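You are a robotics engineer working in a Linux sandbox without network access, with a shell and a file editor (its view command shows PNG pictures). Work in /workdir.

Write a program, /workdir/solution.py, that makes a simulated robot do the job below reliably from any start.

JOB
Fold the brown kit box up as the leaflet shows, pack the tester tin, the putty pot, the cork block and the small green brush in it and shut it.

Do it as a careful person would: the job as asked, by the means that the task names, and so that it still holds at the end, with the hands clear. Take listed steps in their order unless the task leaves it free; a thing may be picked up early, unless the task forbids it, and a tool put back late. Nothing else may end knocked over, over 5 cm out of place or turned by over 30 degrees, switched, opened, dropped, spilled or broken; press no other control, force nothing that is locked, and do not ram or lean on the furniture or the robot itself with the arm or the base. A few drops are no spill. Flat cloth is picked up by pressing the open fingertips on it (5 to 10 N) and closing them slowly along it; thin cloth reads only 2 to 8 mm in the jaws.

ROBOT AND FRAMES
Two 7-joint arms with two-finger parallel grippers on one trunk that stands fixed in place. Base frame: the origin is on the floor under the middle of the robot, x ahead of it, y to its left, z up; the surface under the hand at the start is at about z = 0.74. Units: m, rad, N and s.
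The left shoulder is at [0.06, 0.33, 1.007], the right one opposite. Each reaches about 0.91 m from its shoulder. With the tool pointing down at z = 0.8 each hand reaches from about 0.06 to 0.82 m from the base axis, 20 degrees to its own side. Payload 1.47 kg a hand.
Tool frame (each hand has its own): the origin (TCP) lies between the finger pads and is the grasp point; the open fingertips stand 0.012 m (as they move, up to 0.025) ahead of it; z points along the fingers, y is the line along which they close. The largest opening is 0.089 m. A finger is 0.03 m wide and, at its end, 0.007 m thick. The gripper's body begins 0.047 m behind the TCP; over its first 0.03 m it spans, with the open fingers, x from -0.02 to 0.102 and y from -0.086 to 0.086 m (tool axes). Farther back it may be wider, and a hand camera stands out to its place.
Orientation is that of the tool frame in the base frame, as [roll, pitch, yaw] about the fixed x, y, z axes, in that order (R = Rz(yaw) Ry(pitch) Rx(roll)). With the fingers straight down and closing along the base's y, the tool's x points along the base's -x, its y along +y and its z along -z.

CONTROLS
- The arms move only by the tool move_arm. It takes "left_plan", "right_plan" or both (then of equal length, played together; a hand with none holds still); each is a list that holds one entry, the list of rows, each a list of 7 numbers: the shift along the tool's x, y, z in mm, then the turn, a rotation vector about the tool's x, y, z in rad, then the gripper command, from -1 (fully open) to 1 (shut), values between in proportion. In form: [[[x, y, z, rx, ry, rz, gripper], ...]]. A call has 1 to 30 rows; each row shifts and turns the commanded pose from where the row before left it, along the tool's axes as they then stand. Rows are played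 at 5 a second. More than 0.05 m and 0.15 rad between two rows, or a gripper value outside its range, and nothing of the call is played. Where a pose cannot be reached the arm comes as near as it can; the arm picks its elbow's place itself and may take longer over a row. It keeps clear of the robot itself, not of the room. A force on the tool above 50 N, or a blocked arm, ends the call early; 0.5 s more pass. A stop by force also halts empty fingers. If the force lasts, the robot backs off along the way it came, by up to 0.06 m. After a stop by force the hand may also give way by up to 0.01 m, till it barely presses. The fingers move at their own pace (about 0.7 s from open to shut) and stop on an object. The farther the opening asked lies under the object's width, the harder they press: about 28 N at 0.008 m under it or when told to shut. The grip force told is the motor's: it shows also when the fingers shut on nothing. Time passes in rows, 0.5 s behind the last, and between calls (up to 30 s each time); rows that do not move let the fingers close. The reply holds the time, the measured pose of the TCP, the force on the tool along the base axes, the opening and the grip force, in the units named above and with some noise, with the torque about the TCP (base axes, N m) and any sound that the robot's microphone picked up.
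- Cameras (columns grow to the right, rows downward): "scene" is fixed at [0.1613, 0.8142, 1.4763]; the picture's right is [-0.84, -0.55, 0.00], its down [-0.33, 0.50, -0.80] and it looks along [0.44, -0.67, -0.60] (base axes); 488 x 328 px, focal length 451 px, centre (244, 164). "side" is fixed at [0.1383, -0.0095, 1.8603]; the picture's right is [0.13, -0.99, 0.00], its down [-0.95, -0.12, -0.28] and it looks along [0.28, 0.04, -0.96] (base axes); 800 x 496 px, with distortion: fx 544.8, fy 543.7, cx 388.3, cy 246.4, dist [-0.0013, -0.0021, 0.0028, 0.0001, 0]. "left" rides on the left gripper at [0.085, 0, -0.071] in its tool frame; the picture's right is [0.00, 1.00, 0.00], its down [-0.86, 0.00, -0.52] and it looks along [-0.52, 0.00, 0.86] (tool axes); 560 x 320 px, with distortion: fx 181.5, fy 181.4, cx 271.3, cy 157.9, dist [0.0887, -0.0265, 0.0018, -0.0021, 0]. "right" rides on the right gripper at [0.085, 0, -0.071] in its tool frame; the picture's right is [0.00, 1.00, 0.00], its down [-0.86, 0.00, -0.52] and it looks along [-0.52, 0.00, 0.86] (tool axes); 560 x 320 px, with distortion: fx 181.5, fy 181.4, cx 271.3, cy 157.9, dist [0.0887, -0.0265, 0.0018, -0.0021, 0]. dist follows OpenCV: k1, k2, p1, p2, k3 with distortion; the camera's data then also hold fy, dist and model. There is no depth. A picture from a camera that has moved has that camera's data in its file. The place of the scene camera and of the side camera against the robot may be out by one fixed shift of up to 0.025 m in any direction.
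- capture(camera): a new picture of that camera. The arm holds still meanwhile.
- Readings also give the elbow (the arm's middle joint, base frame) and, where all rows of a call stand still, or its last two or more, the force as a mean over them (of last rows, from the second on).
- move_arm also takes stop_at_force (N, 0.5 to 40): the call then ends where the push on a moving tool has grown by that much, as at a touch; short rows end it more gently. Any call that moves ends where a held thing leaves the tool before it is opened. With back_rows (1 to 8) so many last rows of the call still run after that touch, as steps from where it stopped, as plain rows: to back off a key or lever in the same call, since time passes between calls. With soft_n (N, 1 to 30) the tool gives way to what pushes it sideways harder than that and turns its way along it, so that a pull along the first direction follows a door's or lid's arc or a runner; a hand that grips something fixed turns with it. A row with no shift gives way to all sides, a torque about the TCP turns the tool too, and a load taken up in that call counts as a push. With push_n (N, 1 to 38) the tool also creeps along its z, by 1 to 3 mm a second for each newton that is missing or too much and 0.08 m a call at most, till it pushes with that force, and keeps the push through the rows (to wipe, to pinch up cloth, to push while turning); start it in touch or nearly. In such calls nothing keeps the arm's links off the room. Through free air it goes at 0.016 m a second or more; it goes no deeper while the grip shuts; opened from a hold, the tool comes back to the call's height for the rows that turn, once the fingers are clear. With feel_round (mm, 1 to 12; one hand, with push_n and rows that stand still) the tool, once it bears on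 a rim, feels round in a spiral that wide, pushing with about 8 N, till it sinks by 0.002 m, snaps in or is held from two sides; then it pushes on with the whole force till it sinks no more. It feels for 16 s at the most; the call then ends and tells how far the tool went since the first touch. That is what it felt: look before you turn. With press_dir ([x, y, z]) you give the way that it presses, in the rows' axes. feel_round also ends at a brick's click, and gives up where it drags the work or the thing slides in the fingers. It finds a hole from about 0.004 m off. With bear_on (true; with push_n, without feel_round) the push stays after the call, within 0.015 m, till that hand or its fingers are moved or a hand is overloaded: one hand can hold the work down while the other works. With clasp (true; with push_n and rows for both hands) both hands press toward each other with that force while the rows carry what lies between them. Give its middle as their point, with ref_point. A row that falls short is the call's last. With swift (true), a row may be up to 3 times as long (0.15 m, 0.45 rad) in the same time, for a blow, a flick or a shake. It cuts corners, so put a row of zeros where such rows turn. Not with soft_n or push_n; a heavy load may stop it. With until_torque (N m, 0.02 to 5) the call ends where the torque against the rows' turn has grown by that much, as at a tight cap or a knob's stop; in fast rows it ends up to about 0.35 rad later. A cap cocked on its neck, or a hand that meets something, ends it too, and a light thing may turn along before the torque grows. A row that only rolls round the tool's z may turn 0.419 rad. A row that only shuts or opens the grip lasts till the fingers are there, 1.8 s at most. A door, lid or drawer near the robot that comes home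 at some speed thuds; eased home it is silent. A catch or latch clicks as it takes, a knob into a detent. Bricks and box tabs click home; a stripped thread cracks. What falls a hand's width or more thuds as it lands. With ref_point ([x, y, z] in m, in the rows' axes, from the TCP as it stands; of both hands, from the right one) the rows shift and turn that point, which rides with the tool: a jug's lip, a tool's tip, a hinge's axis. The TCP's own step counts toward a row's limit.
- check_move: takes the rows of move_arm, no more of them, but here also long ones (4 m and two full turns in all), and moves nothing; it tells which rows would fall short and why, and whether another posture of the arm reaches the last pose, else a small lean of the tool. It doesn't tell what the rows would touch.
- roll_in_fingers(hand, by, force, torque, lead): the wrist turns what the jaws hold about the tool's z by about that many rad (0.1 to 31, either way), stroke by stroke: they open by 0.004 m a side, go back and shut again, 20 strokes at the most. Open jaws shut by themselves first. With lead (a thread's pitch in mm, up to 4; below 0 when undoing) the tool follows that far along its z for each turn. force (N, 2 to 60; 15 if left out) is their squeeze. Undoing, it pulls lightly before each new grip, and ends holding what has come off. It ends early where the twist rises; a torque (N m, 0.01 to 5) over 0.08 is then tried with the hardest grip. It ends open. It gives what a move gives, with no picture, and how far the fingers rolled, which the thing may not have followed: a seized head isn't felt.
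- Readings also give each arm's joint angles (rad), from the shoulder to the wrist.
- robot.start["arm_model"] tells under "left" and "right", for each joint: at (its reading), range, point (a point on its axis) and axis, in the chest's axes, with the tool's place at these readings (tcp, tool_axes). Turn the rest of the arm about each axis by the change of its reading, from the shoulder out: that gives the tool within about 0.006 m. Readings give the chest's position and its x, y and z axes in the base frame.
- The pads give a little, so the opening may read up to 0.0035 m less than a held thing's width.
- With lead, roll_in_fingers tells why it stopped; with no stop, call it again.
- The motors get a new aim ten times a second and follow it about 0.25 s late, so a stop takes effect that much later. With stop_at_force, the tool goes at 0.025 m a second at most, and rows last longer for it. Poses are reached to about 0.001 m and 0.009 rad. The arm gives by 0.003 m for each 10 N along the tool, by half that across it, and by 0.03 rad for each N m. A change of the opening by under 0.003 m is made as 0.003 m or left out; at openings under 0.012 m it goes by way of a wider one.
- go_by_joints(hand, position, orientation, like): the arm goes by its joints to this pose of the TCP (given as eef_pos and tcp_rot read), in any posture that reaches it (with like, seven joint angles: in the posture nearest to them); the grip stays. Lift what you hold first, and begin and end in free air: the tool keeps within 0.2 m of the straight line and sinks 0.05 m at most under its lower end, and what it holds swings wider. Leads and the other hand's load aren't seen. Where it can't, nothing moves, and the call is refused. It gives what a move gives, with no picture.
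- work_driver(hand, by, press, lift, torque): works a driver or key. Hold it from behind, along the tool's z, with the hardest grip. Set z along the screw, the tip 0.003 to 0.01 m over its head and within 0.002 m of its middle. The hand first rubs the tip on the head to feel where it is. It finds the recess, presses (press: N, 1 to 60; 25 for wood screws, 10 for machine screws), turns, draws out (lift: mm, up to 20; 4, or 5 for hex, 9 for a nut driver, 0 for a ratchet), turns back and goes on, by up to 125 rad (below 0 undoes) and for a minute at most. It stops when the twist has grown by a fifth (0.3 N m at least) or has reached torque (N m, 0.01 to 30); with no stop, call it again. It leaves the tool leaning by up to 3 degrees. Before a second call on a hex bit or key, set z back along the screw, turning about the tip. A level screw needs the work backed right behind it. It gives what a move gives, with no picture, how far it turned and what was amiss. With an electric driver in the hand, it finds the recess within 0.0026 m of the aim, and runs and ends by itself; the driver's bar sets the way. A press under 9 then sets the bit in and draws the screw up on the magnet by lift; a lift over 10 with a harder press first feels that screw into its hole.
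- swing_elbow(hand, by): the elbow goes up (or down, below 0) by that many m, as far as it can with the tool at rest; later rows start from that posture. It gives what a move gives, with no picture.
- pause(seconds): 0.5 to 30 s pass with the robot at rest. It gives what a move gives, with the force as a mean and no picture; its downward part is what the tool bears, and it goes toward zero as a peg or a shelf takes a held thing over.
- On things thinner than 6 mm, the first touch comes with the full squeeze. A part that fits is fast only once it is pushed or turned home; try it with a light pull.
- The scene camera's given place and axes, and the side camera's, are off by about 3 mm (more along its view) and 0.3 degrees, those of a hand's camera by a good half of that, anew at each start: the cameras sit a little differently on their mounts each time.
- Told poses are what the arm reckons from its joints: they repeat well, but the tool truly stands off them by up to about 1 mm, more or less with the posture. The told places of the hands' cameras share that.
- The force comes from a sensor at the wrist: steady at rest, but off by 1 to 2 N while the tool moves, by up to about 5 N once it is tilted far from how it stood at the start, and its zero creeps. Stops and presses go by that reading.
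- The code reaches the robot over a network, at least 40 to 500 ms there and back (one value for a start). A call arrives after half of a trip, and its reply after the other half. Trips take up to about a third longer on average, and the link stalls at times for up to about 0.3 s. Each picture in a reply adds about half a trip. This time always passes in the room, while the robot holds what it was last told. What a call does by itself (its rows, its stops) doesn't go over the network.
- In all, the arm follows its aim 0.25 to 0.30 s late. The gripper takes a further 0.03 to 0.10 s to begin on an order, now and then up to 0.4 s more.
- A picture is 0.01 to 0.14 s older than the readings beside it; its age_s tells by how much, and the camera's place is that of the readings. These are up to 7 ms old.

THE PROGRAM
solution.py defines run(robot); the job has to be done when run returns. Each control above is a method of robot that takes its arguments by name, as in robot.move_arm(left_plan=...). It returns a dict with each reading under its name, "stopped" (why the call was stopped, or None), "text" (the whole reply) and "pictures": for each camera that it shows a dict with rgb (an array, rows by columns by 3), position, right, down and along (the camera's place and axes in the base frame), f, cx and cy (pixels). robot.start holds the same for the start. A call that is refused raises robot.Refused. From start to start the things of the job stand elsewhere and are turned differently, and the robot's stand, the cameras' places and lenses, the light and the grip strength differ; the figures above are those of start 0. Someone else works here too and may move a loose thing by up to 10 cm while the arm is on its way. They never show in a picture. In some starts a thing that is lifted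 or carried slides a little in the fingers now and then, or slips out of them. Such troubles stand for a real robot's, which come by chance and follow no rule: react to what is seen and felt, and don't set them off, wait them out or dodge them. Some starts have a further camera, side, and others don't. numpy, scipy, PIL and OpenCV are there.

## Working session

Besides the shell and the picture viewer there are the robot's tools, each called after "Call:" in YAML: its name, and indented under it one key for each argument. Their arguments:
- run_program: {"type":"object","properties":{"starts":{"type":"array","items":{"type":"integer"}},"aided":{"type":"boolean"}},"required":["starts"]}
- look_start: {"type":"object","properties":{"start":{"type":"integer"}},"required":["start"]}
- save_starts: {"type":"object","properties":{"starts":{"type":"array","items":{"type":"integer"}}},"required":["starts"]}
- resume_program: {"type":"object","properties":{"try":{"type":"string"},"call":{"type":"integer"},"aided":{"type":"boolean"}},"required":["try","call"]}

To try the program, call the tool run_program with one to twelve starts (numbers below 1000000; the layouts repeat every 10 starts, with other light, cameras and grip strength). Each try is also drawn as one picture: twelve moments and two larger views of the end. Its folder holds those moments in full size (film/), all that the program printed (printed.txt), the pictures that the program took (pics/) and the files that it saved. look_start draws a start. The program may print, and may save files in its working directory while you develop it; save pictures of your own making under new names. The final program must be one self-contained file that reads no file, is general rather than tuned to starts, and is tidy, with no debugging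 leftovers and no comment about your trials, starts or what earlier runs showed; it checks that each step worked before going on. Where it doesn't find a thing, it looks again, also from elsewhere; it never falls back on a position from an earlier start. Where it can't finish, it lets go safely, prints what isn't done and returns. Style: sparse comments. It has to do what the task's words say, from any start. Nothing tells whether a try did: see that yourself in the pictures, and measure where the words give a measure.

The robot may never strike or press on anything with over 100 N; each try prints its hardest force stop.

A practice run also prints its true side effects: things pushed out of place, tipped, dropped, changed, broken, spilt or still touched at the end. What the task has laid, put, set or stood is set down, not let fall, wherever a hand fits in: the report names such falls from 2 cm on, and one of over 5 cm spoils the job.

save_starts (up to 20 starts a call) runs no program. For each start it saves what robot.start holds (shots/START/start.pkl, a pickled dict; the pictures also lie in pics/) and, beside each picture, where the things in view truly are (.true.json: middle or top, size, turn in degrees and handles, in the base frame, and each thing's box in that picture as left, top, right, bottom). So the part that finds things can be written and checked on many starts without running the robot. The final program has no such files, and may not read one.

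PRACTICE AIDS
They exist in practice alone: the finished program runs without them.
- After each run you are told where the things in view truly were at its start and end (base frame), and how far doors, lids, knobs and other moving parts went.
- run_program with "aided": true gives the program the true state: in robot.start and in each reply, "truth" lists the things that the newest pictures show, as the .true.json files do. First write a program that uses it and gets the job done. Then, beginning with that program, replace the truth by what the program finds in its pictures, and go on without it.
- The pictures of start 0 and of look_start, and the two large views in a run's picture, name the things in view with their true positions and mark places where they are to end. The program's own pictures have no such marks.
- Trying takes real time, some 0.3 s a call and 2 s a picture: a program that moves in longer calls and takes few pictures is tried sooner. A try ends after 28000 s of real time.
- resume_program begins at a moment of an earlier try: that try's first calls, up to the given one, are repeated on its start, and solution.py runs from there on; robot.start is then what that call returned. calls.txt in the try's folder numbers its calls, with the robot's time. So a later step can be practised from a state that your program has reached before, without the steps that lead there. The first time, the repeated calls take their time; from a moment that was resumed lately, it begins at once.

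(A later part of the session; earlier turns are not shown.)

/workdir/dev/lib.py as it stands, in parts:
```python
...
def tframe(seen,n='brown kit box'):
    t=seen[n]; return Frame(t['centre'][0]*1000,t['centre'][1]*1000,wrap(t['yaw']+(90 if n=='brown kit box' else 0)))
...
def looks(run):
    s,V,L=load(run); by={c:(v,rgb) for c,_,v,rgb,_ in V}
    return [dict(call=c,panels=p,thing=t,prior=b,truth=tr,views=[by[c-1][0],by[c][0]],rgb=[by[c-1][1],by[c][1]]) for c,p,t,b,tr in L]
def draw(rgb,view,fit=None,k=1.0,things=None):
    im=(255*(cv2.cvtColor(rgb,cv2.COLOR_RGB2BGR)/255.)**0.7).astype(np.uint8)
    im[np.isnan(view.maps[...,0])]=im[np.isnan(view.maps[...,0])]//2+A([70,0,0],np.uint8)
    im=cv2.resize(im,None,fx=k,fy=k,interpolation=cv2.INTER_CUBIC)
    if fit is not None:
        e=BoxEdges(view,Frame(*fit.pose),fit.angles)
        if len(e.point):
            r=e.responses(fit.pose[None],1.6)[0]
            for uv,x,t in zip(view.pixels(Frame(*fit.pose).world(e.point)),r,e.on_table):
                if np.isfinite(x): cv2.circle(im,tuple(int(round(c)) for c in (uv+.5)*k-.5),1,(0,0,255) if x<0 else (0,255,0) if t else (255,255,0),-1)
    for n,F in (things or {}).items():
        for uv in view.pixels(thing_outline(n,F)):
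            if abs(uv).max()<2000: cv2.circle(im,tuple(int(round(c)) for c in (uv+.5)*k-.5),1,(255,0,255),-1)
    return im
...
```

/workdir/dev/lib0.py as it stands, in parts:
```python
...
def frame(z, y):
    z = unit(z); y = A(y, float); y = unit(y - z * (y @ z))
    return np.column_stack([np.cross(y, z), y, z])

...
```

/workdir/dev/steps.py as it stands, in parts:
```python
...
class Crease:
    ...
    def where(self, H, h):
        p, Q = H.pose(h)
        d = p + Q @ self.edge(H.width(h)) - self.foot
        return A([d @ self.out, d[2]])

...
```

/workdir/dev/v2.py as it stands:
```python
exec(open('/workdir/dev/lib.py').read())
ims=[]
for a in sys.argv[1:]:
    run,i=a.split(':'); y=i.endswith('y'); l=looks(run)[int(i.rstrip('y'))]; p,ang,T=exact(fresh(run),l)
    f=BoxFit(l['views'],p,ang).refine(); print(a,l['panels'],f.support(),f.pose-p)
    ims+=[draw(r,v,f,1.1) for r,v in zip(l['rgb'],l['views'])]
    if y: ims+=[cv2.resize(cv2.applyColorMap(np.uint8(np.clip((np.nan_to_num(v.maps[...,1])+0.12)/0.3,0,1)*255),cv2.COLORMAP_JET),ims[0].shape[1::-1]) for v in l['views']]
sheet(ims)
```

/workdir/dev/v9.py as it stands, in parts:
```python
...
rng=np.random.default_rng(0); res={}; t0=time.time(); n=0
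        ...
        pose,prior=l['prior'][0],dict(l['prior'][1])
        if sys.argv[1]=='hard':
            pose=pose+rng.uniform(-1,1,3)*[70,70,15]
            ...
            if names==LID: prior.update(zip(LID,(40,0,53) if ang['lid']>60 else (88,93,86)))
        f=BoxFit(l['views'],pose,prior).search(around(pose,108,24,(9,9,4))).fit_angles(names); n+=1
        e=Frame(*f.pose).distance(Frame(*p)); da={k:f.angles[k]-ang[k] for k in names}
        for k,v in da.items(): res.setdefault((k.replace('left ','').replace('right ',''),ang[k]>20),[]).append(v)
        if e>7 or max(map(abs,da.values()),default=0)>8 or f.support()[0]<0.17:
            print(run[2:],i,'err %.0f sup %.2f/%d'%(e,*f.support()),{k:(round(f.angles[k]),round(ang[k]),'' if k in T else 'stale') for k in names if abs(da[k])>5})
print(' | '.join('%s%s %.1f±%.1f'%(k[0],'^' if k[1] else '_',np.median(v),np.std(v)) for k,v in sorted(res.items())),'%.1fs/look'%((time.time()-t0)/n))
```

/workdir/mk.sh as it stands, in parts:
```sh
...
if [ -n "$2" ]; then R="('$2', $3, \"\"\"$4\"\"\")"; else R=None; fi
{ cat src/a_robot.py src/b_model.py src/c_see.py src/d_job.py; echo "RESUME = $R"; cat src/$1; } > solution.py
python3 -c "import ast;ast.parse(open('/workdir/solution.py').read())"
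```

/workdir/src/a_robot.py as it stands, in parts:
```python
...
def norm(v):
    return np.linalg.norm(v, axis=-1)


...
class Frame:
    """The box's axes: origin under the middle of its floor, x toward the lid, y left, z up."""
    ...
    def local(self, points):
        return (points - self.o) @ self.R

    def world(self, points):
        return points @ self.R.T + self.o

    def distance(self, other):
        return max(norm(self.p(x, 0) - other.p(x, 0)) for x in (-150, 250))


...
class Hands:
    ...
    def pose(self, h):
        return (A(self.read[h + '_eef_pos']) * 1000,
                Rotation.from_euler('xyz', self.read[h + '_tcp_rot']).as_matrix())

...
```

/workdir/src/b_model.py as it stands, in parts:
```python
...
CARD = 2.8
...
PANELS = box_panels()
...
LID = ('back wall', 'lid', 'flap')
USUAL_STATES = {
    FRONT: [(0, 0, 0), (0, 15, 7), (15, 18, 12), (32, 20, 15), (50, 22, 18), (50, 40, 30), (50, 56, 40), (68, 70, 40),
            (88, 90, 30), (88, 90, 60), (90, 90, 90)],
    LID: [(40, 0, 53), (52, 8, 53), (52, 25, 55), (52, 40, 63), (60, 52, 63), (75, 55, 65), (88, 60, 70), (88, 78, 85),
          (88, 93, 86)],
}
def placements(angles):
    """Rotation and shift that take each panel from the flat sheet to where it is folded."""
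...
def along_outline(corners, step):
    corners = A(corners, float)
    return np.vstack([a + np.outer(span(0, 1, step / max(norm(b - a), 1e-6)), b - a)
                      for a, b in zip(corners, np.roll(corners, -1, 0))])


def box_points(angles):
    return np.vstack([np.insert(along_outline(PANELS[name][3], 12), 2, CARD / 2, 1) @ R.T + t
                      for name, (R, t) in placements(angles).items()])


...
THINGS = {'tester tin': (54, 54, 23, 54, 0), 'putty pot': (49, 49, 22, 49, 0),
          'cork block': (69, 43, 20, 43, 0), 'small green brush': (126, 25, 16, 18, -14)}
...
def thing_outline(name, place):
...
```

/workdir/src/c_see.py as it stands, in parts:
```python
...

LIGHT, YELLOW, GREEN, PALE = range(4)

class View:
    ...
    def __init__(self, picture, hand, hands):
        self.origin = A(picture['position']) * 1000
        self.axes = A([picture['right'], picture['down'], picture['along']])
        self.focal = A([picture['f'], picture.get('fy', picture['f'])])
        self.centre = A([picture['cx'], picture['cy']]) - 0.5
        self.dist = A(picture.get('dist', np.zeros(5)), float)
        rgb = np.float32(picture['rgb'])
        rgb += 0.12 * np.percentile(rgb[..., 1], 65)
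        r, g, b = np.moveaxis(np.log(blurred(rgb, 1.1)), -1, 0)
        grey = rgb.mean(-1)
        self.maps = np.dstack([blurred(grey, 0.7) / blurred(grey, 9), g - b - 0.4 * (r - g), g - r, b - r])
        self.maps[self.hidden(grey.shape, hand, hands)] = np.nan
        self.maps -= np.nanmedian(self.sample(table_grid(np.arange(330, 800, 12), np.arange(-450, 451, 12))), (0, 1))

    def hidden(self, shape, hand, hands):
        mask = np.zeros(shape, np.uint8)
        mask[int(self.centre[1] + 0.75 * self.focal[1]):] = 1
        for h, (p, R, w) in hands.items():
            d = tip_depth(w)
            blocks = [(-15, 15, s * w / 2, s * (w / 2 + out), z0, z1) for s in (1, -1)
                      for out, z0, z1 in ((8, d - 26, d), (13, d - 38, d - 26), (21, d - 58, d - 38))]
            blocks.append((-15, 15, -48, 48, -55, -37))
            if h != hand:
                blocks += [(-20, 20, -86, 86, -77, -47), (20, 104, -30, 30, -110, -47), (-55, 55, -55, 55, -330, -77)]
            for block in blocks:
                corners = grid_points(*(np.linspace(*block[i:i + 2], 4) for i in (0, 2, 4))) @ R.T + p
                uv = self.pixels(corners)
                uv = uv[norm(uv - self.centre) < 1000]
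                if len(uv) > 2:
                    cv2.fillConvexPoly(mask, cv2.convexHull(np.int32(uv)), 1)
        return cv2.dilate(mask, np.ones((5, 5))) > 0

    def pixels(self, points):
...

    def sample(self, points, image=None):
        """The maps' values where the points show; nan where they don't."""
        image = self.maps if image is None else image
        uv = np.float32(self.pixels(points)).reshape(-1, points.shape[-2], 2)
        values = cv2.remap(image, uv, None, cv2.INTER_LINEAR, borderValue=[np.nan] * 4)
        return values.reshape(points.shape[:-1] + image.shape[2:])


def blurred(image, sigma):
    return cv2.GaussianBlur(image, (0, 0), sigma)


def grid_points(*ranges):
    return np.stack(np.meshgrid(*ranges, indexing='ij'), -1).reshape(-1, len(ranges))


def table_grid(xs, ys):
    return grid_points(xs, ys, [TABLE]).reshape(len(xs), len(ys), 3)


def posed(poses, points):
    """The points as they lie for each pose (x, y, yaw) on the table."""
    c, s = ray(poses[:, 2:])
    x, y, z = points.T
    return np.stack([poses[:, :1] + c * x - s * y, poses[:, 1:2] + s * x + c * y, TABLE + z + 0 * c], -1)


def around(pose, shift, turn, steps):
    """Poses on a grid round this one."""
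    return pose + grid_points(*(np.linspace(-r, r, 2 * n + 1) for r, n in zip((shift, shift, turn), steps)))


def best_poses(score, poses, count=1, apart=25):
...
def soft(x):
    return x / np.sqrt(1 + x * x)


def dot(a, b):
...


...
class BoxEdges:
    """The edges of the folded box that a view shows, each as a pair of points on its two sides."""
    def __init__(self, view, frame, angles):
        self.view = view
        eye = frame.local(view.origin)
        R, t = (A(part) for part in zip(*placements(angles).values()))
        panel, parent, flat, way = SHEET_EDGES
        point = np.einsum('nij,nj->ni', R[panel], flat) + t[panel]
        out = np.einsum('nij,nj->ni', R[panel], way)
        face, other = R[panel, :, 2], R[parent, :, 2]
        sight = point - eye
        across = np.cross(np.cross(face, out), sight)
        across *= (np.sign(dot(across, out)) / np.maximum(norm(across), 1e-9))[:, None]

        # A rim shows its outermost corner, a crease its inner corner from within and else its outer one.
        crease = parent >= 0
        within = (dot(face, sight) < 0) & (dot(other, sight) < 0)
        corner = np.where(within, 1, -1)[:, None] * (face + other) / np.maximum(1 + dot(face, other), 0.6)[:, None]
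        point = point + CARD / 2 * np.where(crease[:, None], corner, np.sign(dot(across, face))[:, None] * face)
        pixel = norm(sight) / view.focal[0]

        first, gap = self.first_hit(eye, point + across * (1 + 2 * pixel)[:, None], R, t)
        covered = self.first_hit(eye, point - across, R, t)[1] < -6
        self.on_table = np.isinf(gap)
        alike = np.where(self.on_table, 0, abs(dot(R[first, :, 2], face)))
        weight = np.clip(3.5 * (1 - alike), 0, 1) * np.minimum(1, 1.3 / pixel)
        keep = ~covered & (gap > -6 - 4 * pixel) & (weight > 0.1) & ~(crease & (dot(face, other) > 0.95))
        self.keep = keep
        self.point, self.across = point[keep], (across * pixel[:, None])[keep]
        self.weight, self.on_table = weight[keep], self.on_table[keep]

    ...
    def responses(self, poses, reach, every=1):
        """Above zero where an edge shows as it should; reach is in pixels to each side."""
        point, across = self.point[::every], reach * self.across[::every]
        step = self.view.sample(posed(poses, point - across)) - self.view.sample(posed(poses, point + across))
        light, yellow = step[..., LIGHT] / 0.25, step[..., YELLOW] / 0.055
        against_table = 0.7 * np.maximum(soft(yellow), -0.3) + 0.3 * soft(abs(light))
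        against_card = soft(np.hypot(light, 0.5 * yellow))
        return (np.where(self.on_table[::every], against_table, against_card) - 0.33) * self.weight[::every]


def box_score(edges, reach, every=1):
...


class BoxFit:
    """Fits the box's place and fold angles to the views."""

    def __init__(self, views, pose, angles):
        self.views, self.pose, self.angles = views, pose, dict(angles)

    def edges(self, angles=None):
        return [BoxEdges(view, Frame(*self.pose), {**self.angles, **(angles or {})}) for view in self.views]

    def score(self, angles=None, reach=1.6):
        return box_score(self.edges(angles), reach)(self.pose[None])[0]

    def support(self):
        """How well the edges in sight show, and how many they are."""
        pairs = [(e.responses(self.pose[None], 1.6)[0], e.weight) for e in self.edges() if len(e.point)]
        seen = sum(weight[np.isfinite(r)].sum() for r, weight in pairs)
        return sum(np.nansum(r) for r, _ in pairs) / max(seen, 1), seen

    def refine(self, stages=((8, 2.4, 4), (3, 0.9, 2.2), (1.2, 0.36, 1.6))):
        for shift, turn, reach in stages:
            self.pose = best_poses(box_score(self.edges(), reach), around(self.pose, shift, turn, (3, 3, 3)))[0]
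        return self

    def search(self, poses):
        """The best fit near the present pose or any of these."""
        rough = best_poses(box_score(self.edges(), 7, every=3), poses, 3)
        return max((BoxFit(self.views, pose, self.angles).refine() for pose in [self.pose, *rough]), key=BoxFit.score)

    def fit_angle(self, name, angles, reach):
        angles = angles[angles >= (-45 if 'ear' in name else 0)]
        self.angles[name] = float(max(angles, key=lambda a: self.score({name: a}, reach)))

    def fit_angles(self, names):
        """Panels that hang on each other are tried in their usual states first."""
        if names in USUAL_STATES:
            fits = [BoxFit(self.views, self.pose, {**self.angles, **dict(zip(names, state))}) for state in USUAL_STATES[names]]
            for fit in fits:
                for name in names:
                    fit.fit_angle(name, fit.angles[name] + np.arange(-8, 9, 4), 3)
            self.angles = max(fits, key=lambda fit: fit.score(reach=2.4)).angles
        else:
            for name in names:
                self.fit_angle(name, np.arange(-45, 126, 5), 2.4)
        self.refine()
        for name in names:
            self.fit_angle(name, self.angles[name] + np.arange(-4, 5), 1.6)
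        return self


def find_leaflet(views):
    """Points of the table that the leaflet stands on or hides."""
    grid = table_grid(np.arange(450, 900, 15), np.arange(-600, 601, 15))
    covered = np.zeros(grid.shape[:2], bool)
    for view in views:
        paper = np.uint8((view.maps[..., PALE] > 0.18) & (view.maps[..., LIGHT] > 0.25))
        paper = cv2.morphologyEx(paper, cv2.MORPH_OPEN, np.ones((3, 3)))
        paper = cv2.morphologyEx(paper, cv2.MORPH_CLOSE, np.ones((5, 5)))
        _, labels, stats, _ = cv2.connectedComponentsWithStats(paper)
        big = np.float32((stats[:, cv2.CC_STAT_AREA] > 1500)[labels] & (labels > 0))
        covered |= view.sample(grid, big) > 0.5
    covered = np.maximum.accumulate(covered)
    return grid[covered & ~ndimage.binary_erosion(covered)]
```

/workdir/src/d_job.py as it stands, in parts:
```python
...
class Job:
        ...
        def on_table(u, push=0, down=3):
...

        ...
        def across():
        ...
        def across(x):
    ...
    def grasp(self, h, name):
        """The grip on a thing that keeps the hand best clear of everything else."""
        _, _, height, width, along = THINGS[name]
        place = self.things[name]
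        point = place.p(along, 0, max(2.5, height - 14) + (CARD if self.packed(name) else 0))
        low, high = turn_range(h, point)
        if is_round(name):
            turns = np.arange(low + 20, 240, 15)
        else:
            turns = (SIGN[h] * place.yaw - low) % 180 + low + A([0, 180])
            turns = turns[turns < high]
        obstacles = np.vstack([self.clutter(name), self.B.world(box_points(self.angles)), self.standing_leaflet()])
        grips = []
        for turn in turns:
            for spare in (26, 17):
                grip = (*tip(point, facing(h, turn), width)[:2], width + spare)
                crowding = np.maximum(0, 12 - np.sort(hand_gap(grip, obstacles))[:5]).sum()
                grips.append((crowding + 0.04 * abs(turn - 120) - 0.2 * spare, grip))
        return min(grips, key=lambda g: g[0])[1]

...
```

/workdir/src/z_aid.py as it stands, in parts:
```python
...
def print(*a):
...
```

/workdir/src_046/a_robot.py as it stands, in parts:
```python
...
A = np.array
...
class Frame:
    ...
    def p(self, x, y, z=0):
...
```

View /workdir/tmp/m.png

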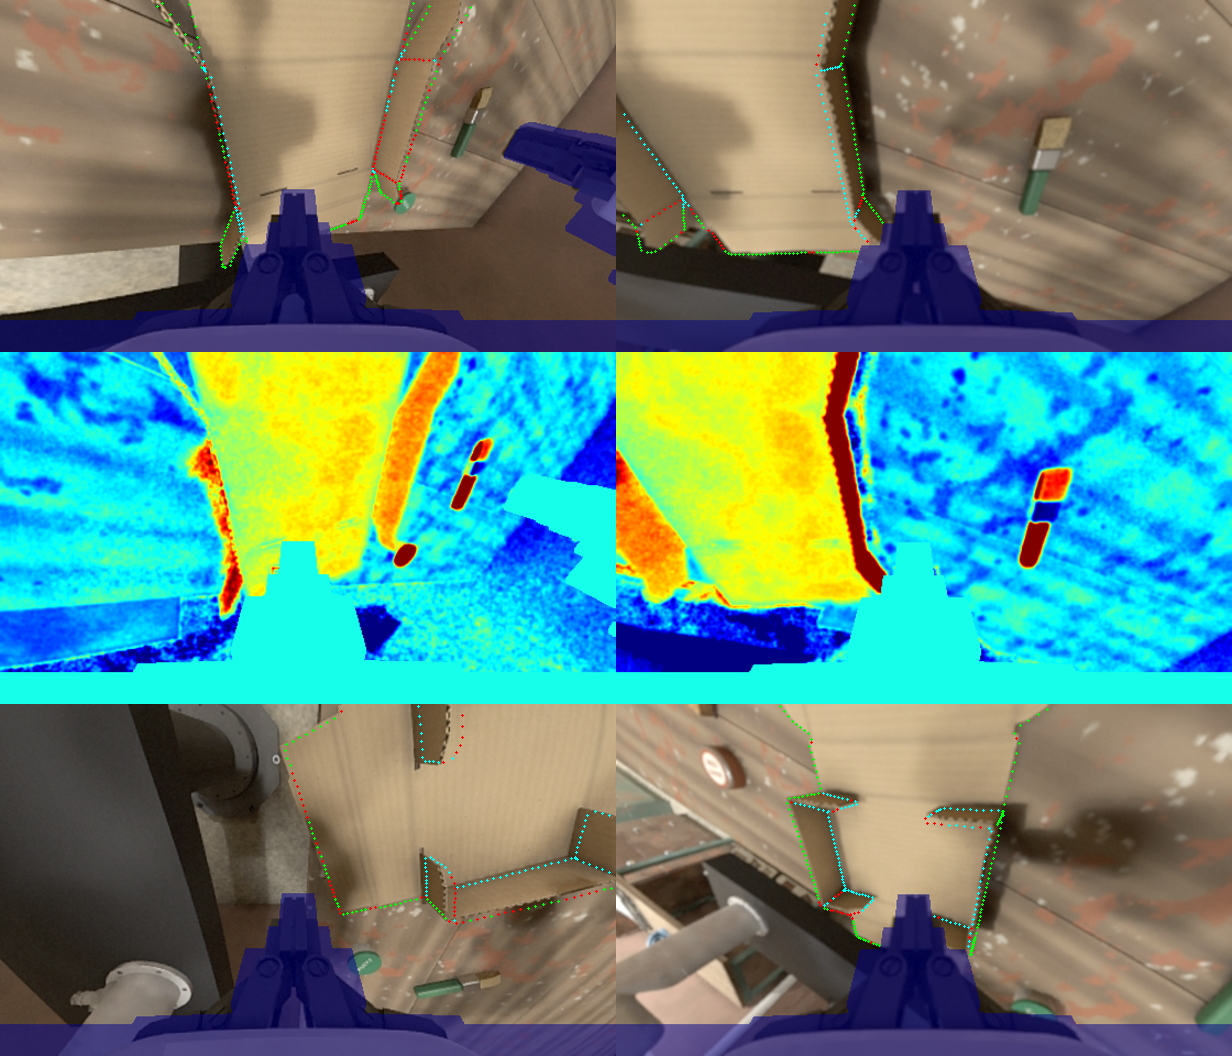

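```bash
cd /workdir && python3 - <<'EOF'
def sub(path, old, new):
    s = open(path).read()
    assert s.count(old) == 1, (path, old, s.count(old))
    open(path, 'w').write(s.replace(old, new))
C='src/c_see.py'
sub(C,"""        corner = np.where(within, 1, -1)[:, None] * (face + other) / np.maximum(1 + dot(face, other), 0.6)[:, None]
        point = point + CARD / 2 * np.where(crease[:, None], corner, np.sign(dot(across, face))[:, None] * face)
""","""        corner = np.sign(dot(across, face))[:, None] * face
        corner[crease] = np.where(within[:, None], face + other, -0.5 * (face + other))[crease]
        point = point + CARD / 2 * corner
""")
sub(C,"""        point, across = self.point[::every], reach * self.across[::every]
        step = self.view.sample(posed(poses, point - across)) - self.view.sample(posed(poses, point + across))
        light, yellow = step[..., LIGHT] / 0.25, step[..., YELLOW] / 0.055
        against_table = 0.7 * np.maximum(soft(yellow), -0.3) + 0.3 * soft(abs(light))
        against_card = soft(np.hypot(light, 0.5 * yellow))
        return (np.where(self.on_table[::every], against_table, against_card) - 0.33) * self.weight[::every]
""","""        uv, out = (self.view.pixels(posed(poses, p[::every])) for p in (self.point, self.point + self.across))
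        light = self.view.step(LIGHT, uv, (out - uv) * reach) / 0.2
        yellow = self.view.step(YELLOW, uv, (out - uv) * (reach + 1.2)) / 0.055
        against_table = 0.7 * np.maximum(soft(yellow), -0.3) + 0.3 * soft(abs(light))
        against_card = soft(np.hypot(light, 0.5 * yellow))
        return (np.where(self.on_table[::every], against_table, against_card) - 0.4) * self.weight[::every]
""")
sub(C,"""        self.maps = np.dstack([blurred(grey, 0.7) / blurred(grey, 9), g - b - 0.4 * (r - g), g - r, b - r])
        self.maps[self.hidden(grey.shape, hand, hands)] = np.nan
        self.maps -= np.nanmedian(self.sample(table_grid(np.arange(330, 800, 12), np.arange(-450, 451, 12))), (0, 1))
""","""        self.maps = A([blurred(grey, 0.7) / blurred(grey, 9), g - b - 0.4 * (r - g), g - r, b - r, g])
        self.maps[:, self.hidden(grey.shape, hand, hands)] = np.nan
        table = self.pixels(table_grid(np.arange(330, 800, 12), np.arange(-450, 451, 12)))
        for image in self.maps:
            image -= np.nanmedian(sample(image, table))
""")
sub(C,"LIGHT, YELLOW, GREEN, PALE = range(4)","LIGHT, YELLOW, GREEN, PALE, BRIGHT = range(5)")
s=open(C).read()
a=s.index("    def sample(self, points, image=None):"); b=s.index("def blurred(")
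s=s[:a]+'''    def step(self, kind, uv, out):
        return sample(self.maps[kind], uv - out) - sample(self.maps[kind], uv + out)

    def cover(self, mask, points):
        """Marks the points' convex hull."""
        uv = self.pixels(points)
        uv = uv[norm(uv - self.centre) < 1500]
        if len(uv) > 2:
            cv2.fillConvexPoly(mask, cv2.convexHull(np.int32(uv + 0.5)), 1)

    def silhouette(self, frame, angles):
        mask = np.zeros(self.maps.shape[1:], np.uint8)
        for points in panel_points(angles):
            self.cover(mask, frame.world(points))
        return mask

    def card_map(self, silhouette):
        """Above zero where the picture has the card's colour, judged by the box and the table round it."""
        yellow = self.maps[YELLOW]
        ring = cv2.dilate(silhouette, np.ones((81, 81))) > cv2.dilate(silhouette, np.ones((11, 11)))
        card, table = (yellow[where & np.isfinite(yellow)] for where in (silhouette > 0, ring))
        if min(len(card), len(table)) < 300:
            return np.zeros_like(yellow)
        level = np.percentile(table, 65)
        level += np.clip(np.percentile(card, 40) - level, 0.04, 0.09) / 2
        return np.nan_to_num(soft((yellow - level) / 0.02))


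def sample(image, uv):
    """The image's values at these pixels; nan outside of it."""
    return cv2.remap(image, np.float32(uv).reshape(-1, uv.shape[-2], 2), None, cv2.INTER_LINEAR,
                     borderValue=np.nan).reshape(uv.shape[:-1])


'''+s[b:]
open(C,'w').write(s)
sub(C,"""                corners = grid_points(*(np.linspace(*block[i:i + 2], 4) for i in (0, 2, 4))) @ R.T + p
                uv = self.pixels(corners)
                uv = uv[norm(uv - self.centre) < 1000]
                if len(uv) > 2:
                    cv2.fillConvexPoly(mask, cv2.convexHull(np.int32(uv)), 1)
""","""                self.cover(mask, grid_points(*(np.linspace(*block[i:i + 2], 4) for i in (0, 2, 4))) @ R.T + p)
""")
sub(C,"""        self.views, self.pose, self.angles = views, pose, dict(angles)
""","""        self.views, self.pose, self.angles = views, pose, dict(angles)
        self.cards = cards or [view.card_map(view.silhouette(Frame(*pose), angles)) for view in views]
""")
sub(C,"def __init__(self, views, pose, angles):","def __init__(self, views, pose, angles, cards=None):")
sub(C,"""        return box_score(self.edges(angles), reach)(self.pose[None])[0]
""","""        area = sum(cv2.sumElems(card * view.silhouette(Frame(*self.pose), {**self.angles, **(angles or {})}))[0]
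                   for view, card in zip(self.views, self.cards))
        return box_score(self.edges(angles), reach)(self.pose[None])[0] + 0.004 * area
""")
sub(C,"""        return max((BoxFit(self.views, pose, self.angles).refine() for pose in [self.pose, *rough]), key=BoxFit.score)
""","""        fits = [BoxFit(self.views, pose, self.angles, self.cards).refine() for pose in [self.pose, *rough]]
        best = max(fits, key=lambda fit: box_score(fit.edges(), 1.6)(fit.pose[None])[0])
        best = BoxFit(self.views, best.pose, self.angles)
        for fit in fits:
            fit.cards = best.cards
        return max(fits, key=BoxFit.score)
""")
sub(C,"fits = [BoxFit(self.views, self.pose, {**self.angles, **dict(zip(names, state))}) for state in USUAL_STATES[names]]",
"fits = [BoxFit(self.views, self.pose, {**self.angles, **dict(zip(names, state))}, self.cards)\n                    for state in USUAL_STATES[names]]")
sub(C,"(view.maps[..., PALE] > 0.18) & (view.maps[..., LIGHT] > 0.25)","(view.maps[PALE] > 0.18) & (view.maps[BRIGHT] > 0.25)")
sub(C,"view.sample(grid, big) > 0.5","sample(big, view.pixels(grid)) > 0.5")
sub('src/b_model.py',"""def box_points(angles):
    return np.vstack([np.insert(along_outline(PANELS[name][3], 12), 2, CARD / 2, 1) @ R.T + t
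                      for name, (R, t) in placements(angles).items()])
""","""OUTLINES = {name: np.insert(along_outline(panel[3], 12), 2, CARD / 2, 1) for name, panel in PANELS.items()}


def panel_points(angles):
    return [OUTLINES[name] @ R.T + t for name, (R, t) in placements(angles).items()]
""")
sub('src/d_job.py',"self.B.world(box_points(self.angles))","self.B.world(np.vstack(panel_points(self.angles)))")
s=open('dev/lib.py').read().replace("view.maps[...,0]","view.maps[0]"); open('dev/lib.py','w').write(s)
s=open('dev/v2.py').read().replace("v.maps[...,1]","v.maps[1]"); open('dev/v2.py','w').write(s)
sub('dev/v9.py',"        if sys.argv[1]=='hard':","""        for k in PANELS:
            if k not in names or ('ear' in k and abs(prior[k])<5): prior[k]=(-26 if ang[k]<-10 else 90 if ang[k]>75 else ang[k]) if 'ear' in k or 'side' in k else 94 if 'wing' in k and ang[k]>80 else prior[k]
        if 'ear' in ''.join(names): prior[names[0]]=91; names=names[1:]
        if sys.argv[1]=='hard':""")
sub('dev/v9.py',"e=Frame(*f.pose).distance(Frame(*p));","e=max(norm(Frame(*f.pose).p(x,0)-Frame(*p).p(x,0)) for x in ((150,260) if ang['flap']>20 and not l['thing'] and names!=LID or names==('flap',) else (-80,80)));")
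sub('dev/v9.py',"if e>7 or max(map(abs,da.values()),default=0)>8 or f.support()[0]<0.17:","if e>6.5 or max(map(abs,da.values()),default=0)>11 or f.support()[0]<0.17:")
EOF
(python3 dev/v9.py hard 045_start2 045_start4 046_start0 046_start1 046_start6 > tmp/o1.txt &  python3 dev/v9.py hard 046_start9 047_start3 047_start5 047_start7 047_start8 > tmp/o2.txt; wait); cat tmp/o1.txt tmp/o2.txt
```

```text
5_start2 8 err 3 sup 0.24/435 {'front wall': (88, 0, ''), 'wall top': (97, 0, ''), 'inner wall': (90, 0, '')}
5_start2 9 err 1 sup 0.41/460 {'wall top': (98, 79, ''), 'inner wall': (90, 100, '')}
5_start2 22 err 7 sup 0.45/209 {}
5_start2 27 err 8 sup 0.45/209 {}
5_start4 8 err 5 sup 0.27/410 {'front wall': (83, 0, ''), 'wall top': (96, 0, ''), 'inner wall': (91, 0, '')}
5_start4 9 err 6 sup 0.27/405 {'front wall': (82, 0, ''), 'wall top': (97, 0, ''), 'inner wall': (90, 0, '')}
5_start4 13 err 4 sup 0.35/368 {'flap': (21, 0, '')}
5_start4 29 err 7 sup 0.45/252 {}
6_start0 0 err 56 sup -0.03/202 {'right side': (89, 0, '')}
6_start0 2 err 37 sup 0.10/274 {}
6_start0 5 err 2 sup 0.35/404 {'left back ear': (78, 94, ''), 'left front ear': (101, 92, '')}
6_start0 7 err 1 sup 0.35/417 {'right back ear': (79, 94, ''), 'right front ear': (101, 92, '')}
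6_start0 12 err 3 sup 0.34/371 {'flap': (21, 0, '')}
6_start1 0 err 53 sup 0.05/225 {'right side': (89, 0, '')}
6_start6 0 err 73 sup -0.02/271 {'left side': (85, 0, '')}
6_start6 8 err 2 sup 0.23/455 {'front wall': (95, 0, ''), 'wall top': (98, 0, ''), 'inner wall': (90, 0, '')}
6_start6 13 err 4 sup 0.28/417 {'flap': (39, 53, '')}
6_start6 24 err 9 sup 0.43/224 {}
back ear_ 0.3±2.7 | back ear^ -2.5±5.5 | back wall_ 0.0±0.4 | back wall^ -0.6±4.2 | flap_ 11.0±9.4 | flap^ -4.1±3.8 | front ear_ 1.0±1.5 | front ear^ 6.1±2.8 | front wall_ 82.5±41.0 | front wall^ -1.4±0.5 | inner wall_ 90.0±42.5 | inner wall^ 0.5±5.1 | lid_ 0.7±2.1 | lid^ -7.2±2.9 | side_ 0.0±40.1 | side^ -2.9±1.8 | wall top_ 96.5±45.0 | wall top^ 8.3±5.3 | wing_ 0.8±1.1 | wing^ -4.0±0.9 1.8s/look
6_start9 0 err 55 sup 0.01/226 {'right side': (90, 0, '')}
6_start9 5 err 3 sup 0.32/415 {'left back ear': (81, 92, ''), 'left front ear': (101, 92, '')}
6_start9 12 err 3 sup 0.37/355 {'flap': (16, 0, '')}
7_start3 0 err 54 sup 0.02/218 {'left side': (89, 0, '')}
7_start3 5 err 6 sup 0.30/398 {'right back ear': (69, 94, ''), 'right front ear': (111, 94, '')}
7_start3 8 err 5 sup 0.23/479 {'front wall': (95, 0, ''), 'wall top': (97, 0, ''), 'inner wall': (90, 0, '')}
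7_start3 9 err 6 sup 0.24/460 {'front wall': (89, 0, ''), 'wall top': (96, 0, ''), 'inner wall': (90, 0, '')}
7_start3 10 err 6 sup 0.24/457 {'front wall': (89, 0, ''), 'wall top': (97, 0, ''), 'inner wall': (89, 0, '')}
7_start3 14 err 2 sup 0.37/355 {'flap': (16, 0, '')}
7_start5 0 err 49 sup 0.00/238 {'left side': (127, 0, '')}
7_start5 6 err 4 sup 0.24/379 {'left back ear': (-35, -27, ''), 'left front ear': (3, -27, '')}
7_start5 8 err 3 sup 0.21/422 {'front wall': (83, 0, ''), 'wall top': (98, 0, ''), 'inner wall': (90, 0, '')}
7_start5 9 err 4 sup 0.32/384 {'front wall': (73, 89, ''), 'wall top': (74, 92, ''), 'inner wall': (42, 87, '')}
7_start5 15 err 12 sup 0.21/428 {'right wing': (79, 85, '')}
7_start5 16 err 5 sup 0.26/464 {'right wing': (70, 85, '')}
7_start7 0 err 53 sup 0.00/202 {'right side': (88, 0, '')}
7_start7 8 err 2 sup 0.22/511 {'front wall': (95, 0, ''), 'wall top': (97, 0, ''), 'inner wall': (90, 0, '')}
7_start8 0 err 50 sup -0.05/236 {'left side': (129, 0, '')}
back ear_ -0.4±3.3 | back ear^ -3.3±7.7 | back wall_ 1.0±0.5 | back wall^ -0.6±4.0 | flap_ 0.0±7.8 | flap^ -4.6±4.9 | front ear_ 0.8±9.1 | front ear^ 6.6±4.4 | front wall_ 89.0±40.9 | front wall^ -1.4±6.8 | inner wall_ 90.0±40.3 | inner wall^ 0.8±18.6 | lid_ -0.3±1.4 | lid^ -7.5±3.2 | side_ 46.5±53.4 | side^ -1.8±2.1 | wall top_ 97.0±43.6 | wall top^ 6.0±10.4 | wing_ 1.7±2.7 | wing^ -3.6±3.8 1.8s/look
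```

```bash
cd /workdir && python3 - <<'EOF'
def sub(path, old, new):
    s = open(path).read()
    assert s.count(old) == 1, (path, old, s.count(old))
    open(path, 'w').write(s.replace(old, new))
C='src/c_see.py'
s=open(C).read()
a=s.index("    def card_map(self, silhouette):"); b=s.index("def sample(image, uv):")
s=s[:a]+'''    def card_map(self, frame, angles):
        """Above zero where the picture has the card's colour, judged by the box and the table round it."""
        yellow, box = self.maps[YELLOW], self.silhouette(frame, angles)
        sheet = box | self.silhouette(frame, dict.fromkeys(PANELS, 0))
        ring = cv2.dilate(sheet, np.ones((91, 91))) > cv2.dilate(sheet, np.ones((11, 11)))
        card, table = (yellow[where & np.isfinite(yellow)] for where in (box > 0, ring))
        if min(len(card), len(table)) < 300:
            return np.zeros_like(yellow)
        level = np.percentile(table, 60)
        level += np.clip(np.percentile(card, 40) - level, 0.04, 0.09) / 2
        return np.nan_to_num(soft((yellow - level) / 0.02))


'''+s[b:]
a=s.index("class BoxFit:"); b=s.index("def find_leaflet(")
s=s[:a]+'''class BoxFit:
    """The box's place and fold angles, as they fit the views."""

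    def __init__(self, views, pose, angles):
        self.views, self.pose, self.angles = views, pose, dict(angles)
        self.cards = [view.card_map(Frame(*pose), angles) for view in views]

    def edges(self, angles=()):
        return [BoxEdges(view, Frame(*self.pose), {**self.angles, **dict(angles)}) for view in self.views]

    def score(self, angles=(), reach=1.6):
        area = sum((card * view.silhouette(Frame(*self.pose), {**self.angles, **dict(angles)})).sum()
                   for view, card in zip(self.views, self.cards))
        return box_score(self.edges(angles), reach)(self.pose[None])[0] + 0.005 * area

    def support(self):
        """How well the edges in sight show."""
        pairs = [(e.responses(self.pose[None], 1.6)[0], e.weight) for e in self.edges() if len(e.point)]
        return sum(np.nansum(r) for r, _ in pairs) / max(100, sum(weight[np.isfinite(r)].sum() for r, weight in pairs))

    def refine(self):
        for shift, turn, reach in ((8, 2.4, 4), (3, 0.9, 2.2), (1.2, 0.36, 1.6)):
            self.pose = best_poses(box_score(self.edges(), reach), around(self.pose, shift, turn, (3, 3, 3)))[0]
        return self

    def fit_angle(self, name, angles, reach):
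        angles = angles[angles >= (-45 if 'ear' in name else 0)]
        self.angles[name] = float(max(angles, key=lambda a: self.score({name: a}, reach)))

    def fit_angles(self, names):
        """Panels that hang on each other are tried together, in their usual states."""
        if names in USUAL_STATES:
            self.angles.update(max((dict(zip(names, state)) for state in USUAL_STATES[names]), key=lambda a: self.score(a, 4)))
        else:
            for name in names:
                self.fit_angle(name, np.arange(-42, 127, 6), 3)
        self.refine()
        for name in names:
            self.fit_angle(name, self.angles[name] + np.arange(-12, 13, 2), 1.6)
        return self


def find_box(views, pose, angles, names, poses):
    """Fits the named angles and the box's place: near the pose, or near one of the poses if that fits better."""
    near = BoxFit(views, pose, angles)
    rough = best_poses(box_score(near.edges(), 7, every=3), poses, 3)
    far = max((BoxFit(views, p, angles).refine() for p in rough), key=BoxFit.support)
    near.fit_angles(names)
    if Frame(*far.pose).distance(Frame(*near.pose)) < 4:
        return near
    far.fit_angles(names)
    near.cards = far.cards = max(near, far, key=BoxFit.support).cards
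    return max(near, far, key=BoxFit.score)


'''+s[b:]
open(C,'w').write(s)
sub('dev/v9.py',"f=BoxFit(l['views'],pose,prior).search(around(pose,108,24,(9,9,4))).fit_angles(names)","f=find_box(l['views'],pose,prior,names,around(pose,108,24,(9,9,4)))")
sub('dev/v9.py',"""        if sys.argv[1]=='hard':
            pose=pose+rng.uniform(-1,1,3)*[70,70,15]
""","""        if sys.argv[1]=='move': pose=pose+rng.uniform(-1,1,3)*[70,70,15]
        if sys.argv[1]=='angle':
            if not names: continue
""")
s=open('dev/v9.py').read().replace("f.support()[0]<0.17","f.support()<0.13").replace("sup %.2f/%d'%(e,*f.support())","sup %.2f'%(e,f.support())"); open('dev/v9.py','w').write(s)
EOF
R='045_start2 045_start4 046_start0 046_start1 046_start6 046_start9 047_start3 047_start5 047_start7 047_start8'
(timeout 560 python3 dev/v9.py move $R > tmp/o1.txt &  timeout 560 python3 dev/v9.py angle $R > tmp/o2.txt; wait); cat tmp/o1.txt tmp/o2.txt
```

```text
5_start2 9 err 1 sup 0.39 {'wall top': (98, 79, ''), 'inner wall': (90, 100, '')}
6_start0 31 err 3 sup 0.34 {'flap': (98, 87, '')}
6_start1 31 err 1 sup 0.33 {'flap': (74, 86, '')}
6_start6 31 err 2 sup 0.36 {'flap': (74, 86, '')}
7_start3 33 err 7 sup 0.30 {}
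7_start3 34 err 4 sup 0.31 {'flap': (98, 86, '')}
7_start5 15 err 12 sup 0.21 {}
7_start5 35 err 5 sup 0.35 {'flap': (74, 86, '')}
7_start7 31 err 4 sup 0.39 {'flap': (74, 86, '')}
7_start8 9 err 1 sup 0.34 {'wall top': (96, 88, ''), 'inner wall': (60, 91, '')}
back ear_ -0.4±2.9 | back ear^ -2.0±1.8 | back wall_ 0.0±0.6 | back wall^ -1.4±1.8 | flap_ 0.0±0.0 | flap^ -2.0±5.8 | front ear_ -0.0±3.0 | front ear^ 5.1±2.2 | front wall_ 0.0±1.0 | front wall^ -1.4±0.9 | inner wall_ 0.0±0.5 | inner wall^ 1.9±10.3 | lid_ -0.3±0.7 | lid^ -0.4±0.8 | side_ 0.0±1.1 | side^ -2.4±2.3 | wall top_ 0.0±0.8 | wall top^ 7.0±4.0 | wing_ -0.1±2.3 | wing^ -2.9±1.8 2.5s/look
```

```bash
cd /workdir && export OMP_NUM_THREADS=1 OPENBLAS_NUM_THREADS=1; (timeout 560 python3 -u dev/v9.py angle 045_start4 046_start0 046_start1 046_start6 > tmp/o1.txt 2>&1 &  timeout 560 python3 -u dev/v9.py angle 046_start9 047_start3 047_start5 047_start7 047_start8 > tmp/o2.txt 2>&1; wait); cat tmp/o1.txt tmp/o2.txt
cat > dev/t1.py <<'EOF'
exec(open('/workdir/dev/lib.py').read())
runs='045_start2 045_start4 046_start0 046_start1 046_start6 046_start9 047_start3 047_start5 047_start7 047_start8'.split()
k=1.6; X,Y=np.meshgrid(np.arange(-80,80,1/k),np.arange(-45,45,1/k)); tiles={n:[] for n in THINGS}
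for run in runs[2:]:
    done=set()
    for l in looks(run):
        n=l['thing']
        if not n or n in done: continue
        done.add(n); F=tframe(l['truth'],n); i=int(np.argmin([norm(v.origin-F.o) for v in l['views']])); v=l['views'][i]
        uv=np.float32(v.pixels(F.world(np.stack([X,-Y,X*0+THINGS[n][2]-(3 if 'brush' in n else 0)],-1))))
        im=cv2.remap(cv2.cvtColor(l['rgb'][i],cv2.COLOR_RGB2BGR),uv,None,cv2.INTER_CUBIC); im=(255*(im/255.)**0.75).astype(np.uint8)
        for x,y,_ in F.local(thing_outline(n,F)): cv2.circle(im,(int((x+80)*k),int((45-y)*k)),0,(255,0,255),2)
        tiles[n].append(im)
cv2.imwrite('/workdir/tmp/m.png',np.hstack([np.vstack(t) for t in tiles.values()]))
print({n:{k:v for k,v in l['truth'][n].items() if k not in('box','name')} for n in THINGS})
EOF
python3 dev/t1.py
```

```text
6_start0 31 err 3 sup 0.34 {'flap': (98, 87, '')}
6_start1 31 err 1 sup 0.33 {'flap': (74, 86, '')}
6_start6 31 err 2 sup 0.36 {'flap': (74, 86, '')}
back ear_ 0.8±1.8 | back ear^ -1.4±1.7 | back wall_ 0.0±0.9 | back wall^ -1.4±2.2 | flap_ 0.0±0.0 | flap^ -1.7±5.9 | front ear_ 0.1±1.6 | front ear^ 5.5±1.7 | front wall_ 0.0±0.8 | front wall^ -1.4±0.0 | inner wall_ 0.0±0.8 | inner wall^ 1.8±1.9 | lid_ -0.3±0.9 | lid^ -0.2±0.7 | side_ 0.0±0.9 | side^ -2.2±1.0 | wall top_ 2.0±1.0 | wall top^ 7.1±1.9 | wing_ 0.8±1.4 | wing^ -3.3±1.6 2.3s/look
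7_start3 33 err 7 sup 0.30 {}
7_start3 34 err 4 sup 0.31 {'flap': (98, 86, '')}
7_start5 15 err 12 sup 0.21 {}
7_start5 35 err 5 sup 0.35 {'flap': (74, 86, '')}
7_start7 31 err 4 sup 0.39 {'flap': (74, 86, '')}
7_start8 9 err 1 sup 0.34 {'wall top': (96, 88, ''), 'inner wall': (60, 91, '')}
back ear_ -1.6±3.5 | back ear^ -2.0±2.0 | back wall_ 0.0±0.0 | back wall^ -0.6±1.6 | flap_ 0.0±0.0 | flap^ -1.6±5.7 | front ear_ -0.9±3.5 | front ear^ 3.8±2.5 | front wall_ 2.0±1.0 | front wall^ -1.4±0.8 | inner wall_ 0.0±0.0 | inner wall^ 2.9±13.5 | lid_ -0.3±0.0 | lid^ -0.5±0.1 | side_ 0.0±1.3 | side^ -2.5±2.6 | wall top_ 0.0±0.0 | wall top^ 6.0±1.1 | wing_ 0.8±2.7 | wing^ -2.8±1.9 2.3s/look
{'tester tin': {'centre': [0.464, 0.026, 0.754], 'size': [0.054, 0.054, 0.023], 'yaw': -169.0, 'tilt': 0, 'foot_top_z': [0.743, 0.766]}, 'putty pot': {'centre': [0.458, -0.106, 0.754], 'size': [0.049, 0.049, 0.022], 'yaw': 13.0, 'tilt': 0, 'foot_top_z': [0.743, 0.765]}, 'cork block': {'centre': [0.449, -0.041, 0.753], 'size': [0.069, 0.043, 0.02], 'yaw': -3.0, 'tilt': 0, 'foot_top_z': [0.743, 0.763]}, 'small green brush': {'centre': [0.515, -0.042, 0.751], 'size': [0.126, 0.025, 0.016], 'yaw': 87.0, 'tilt': 0, 'foot_top_z': [0.743, 0.759]}}
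```

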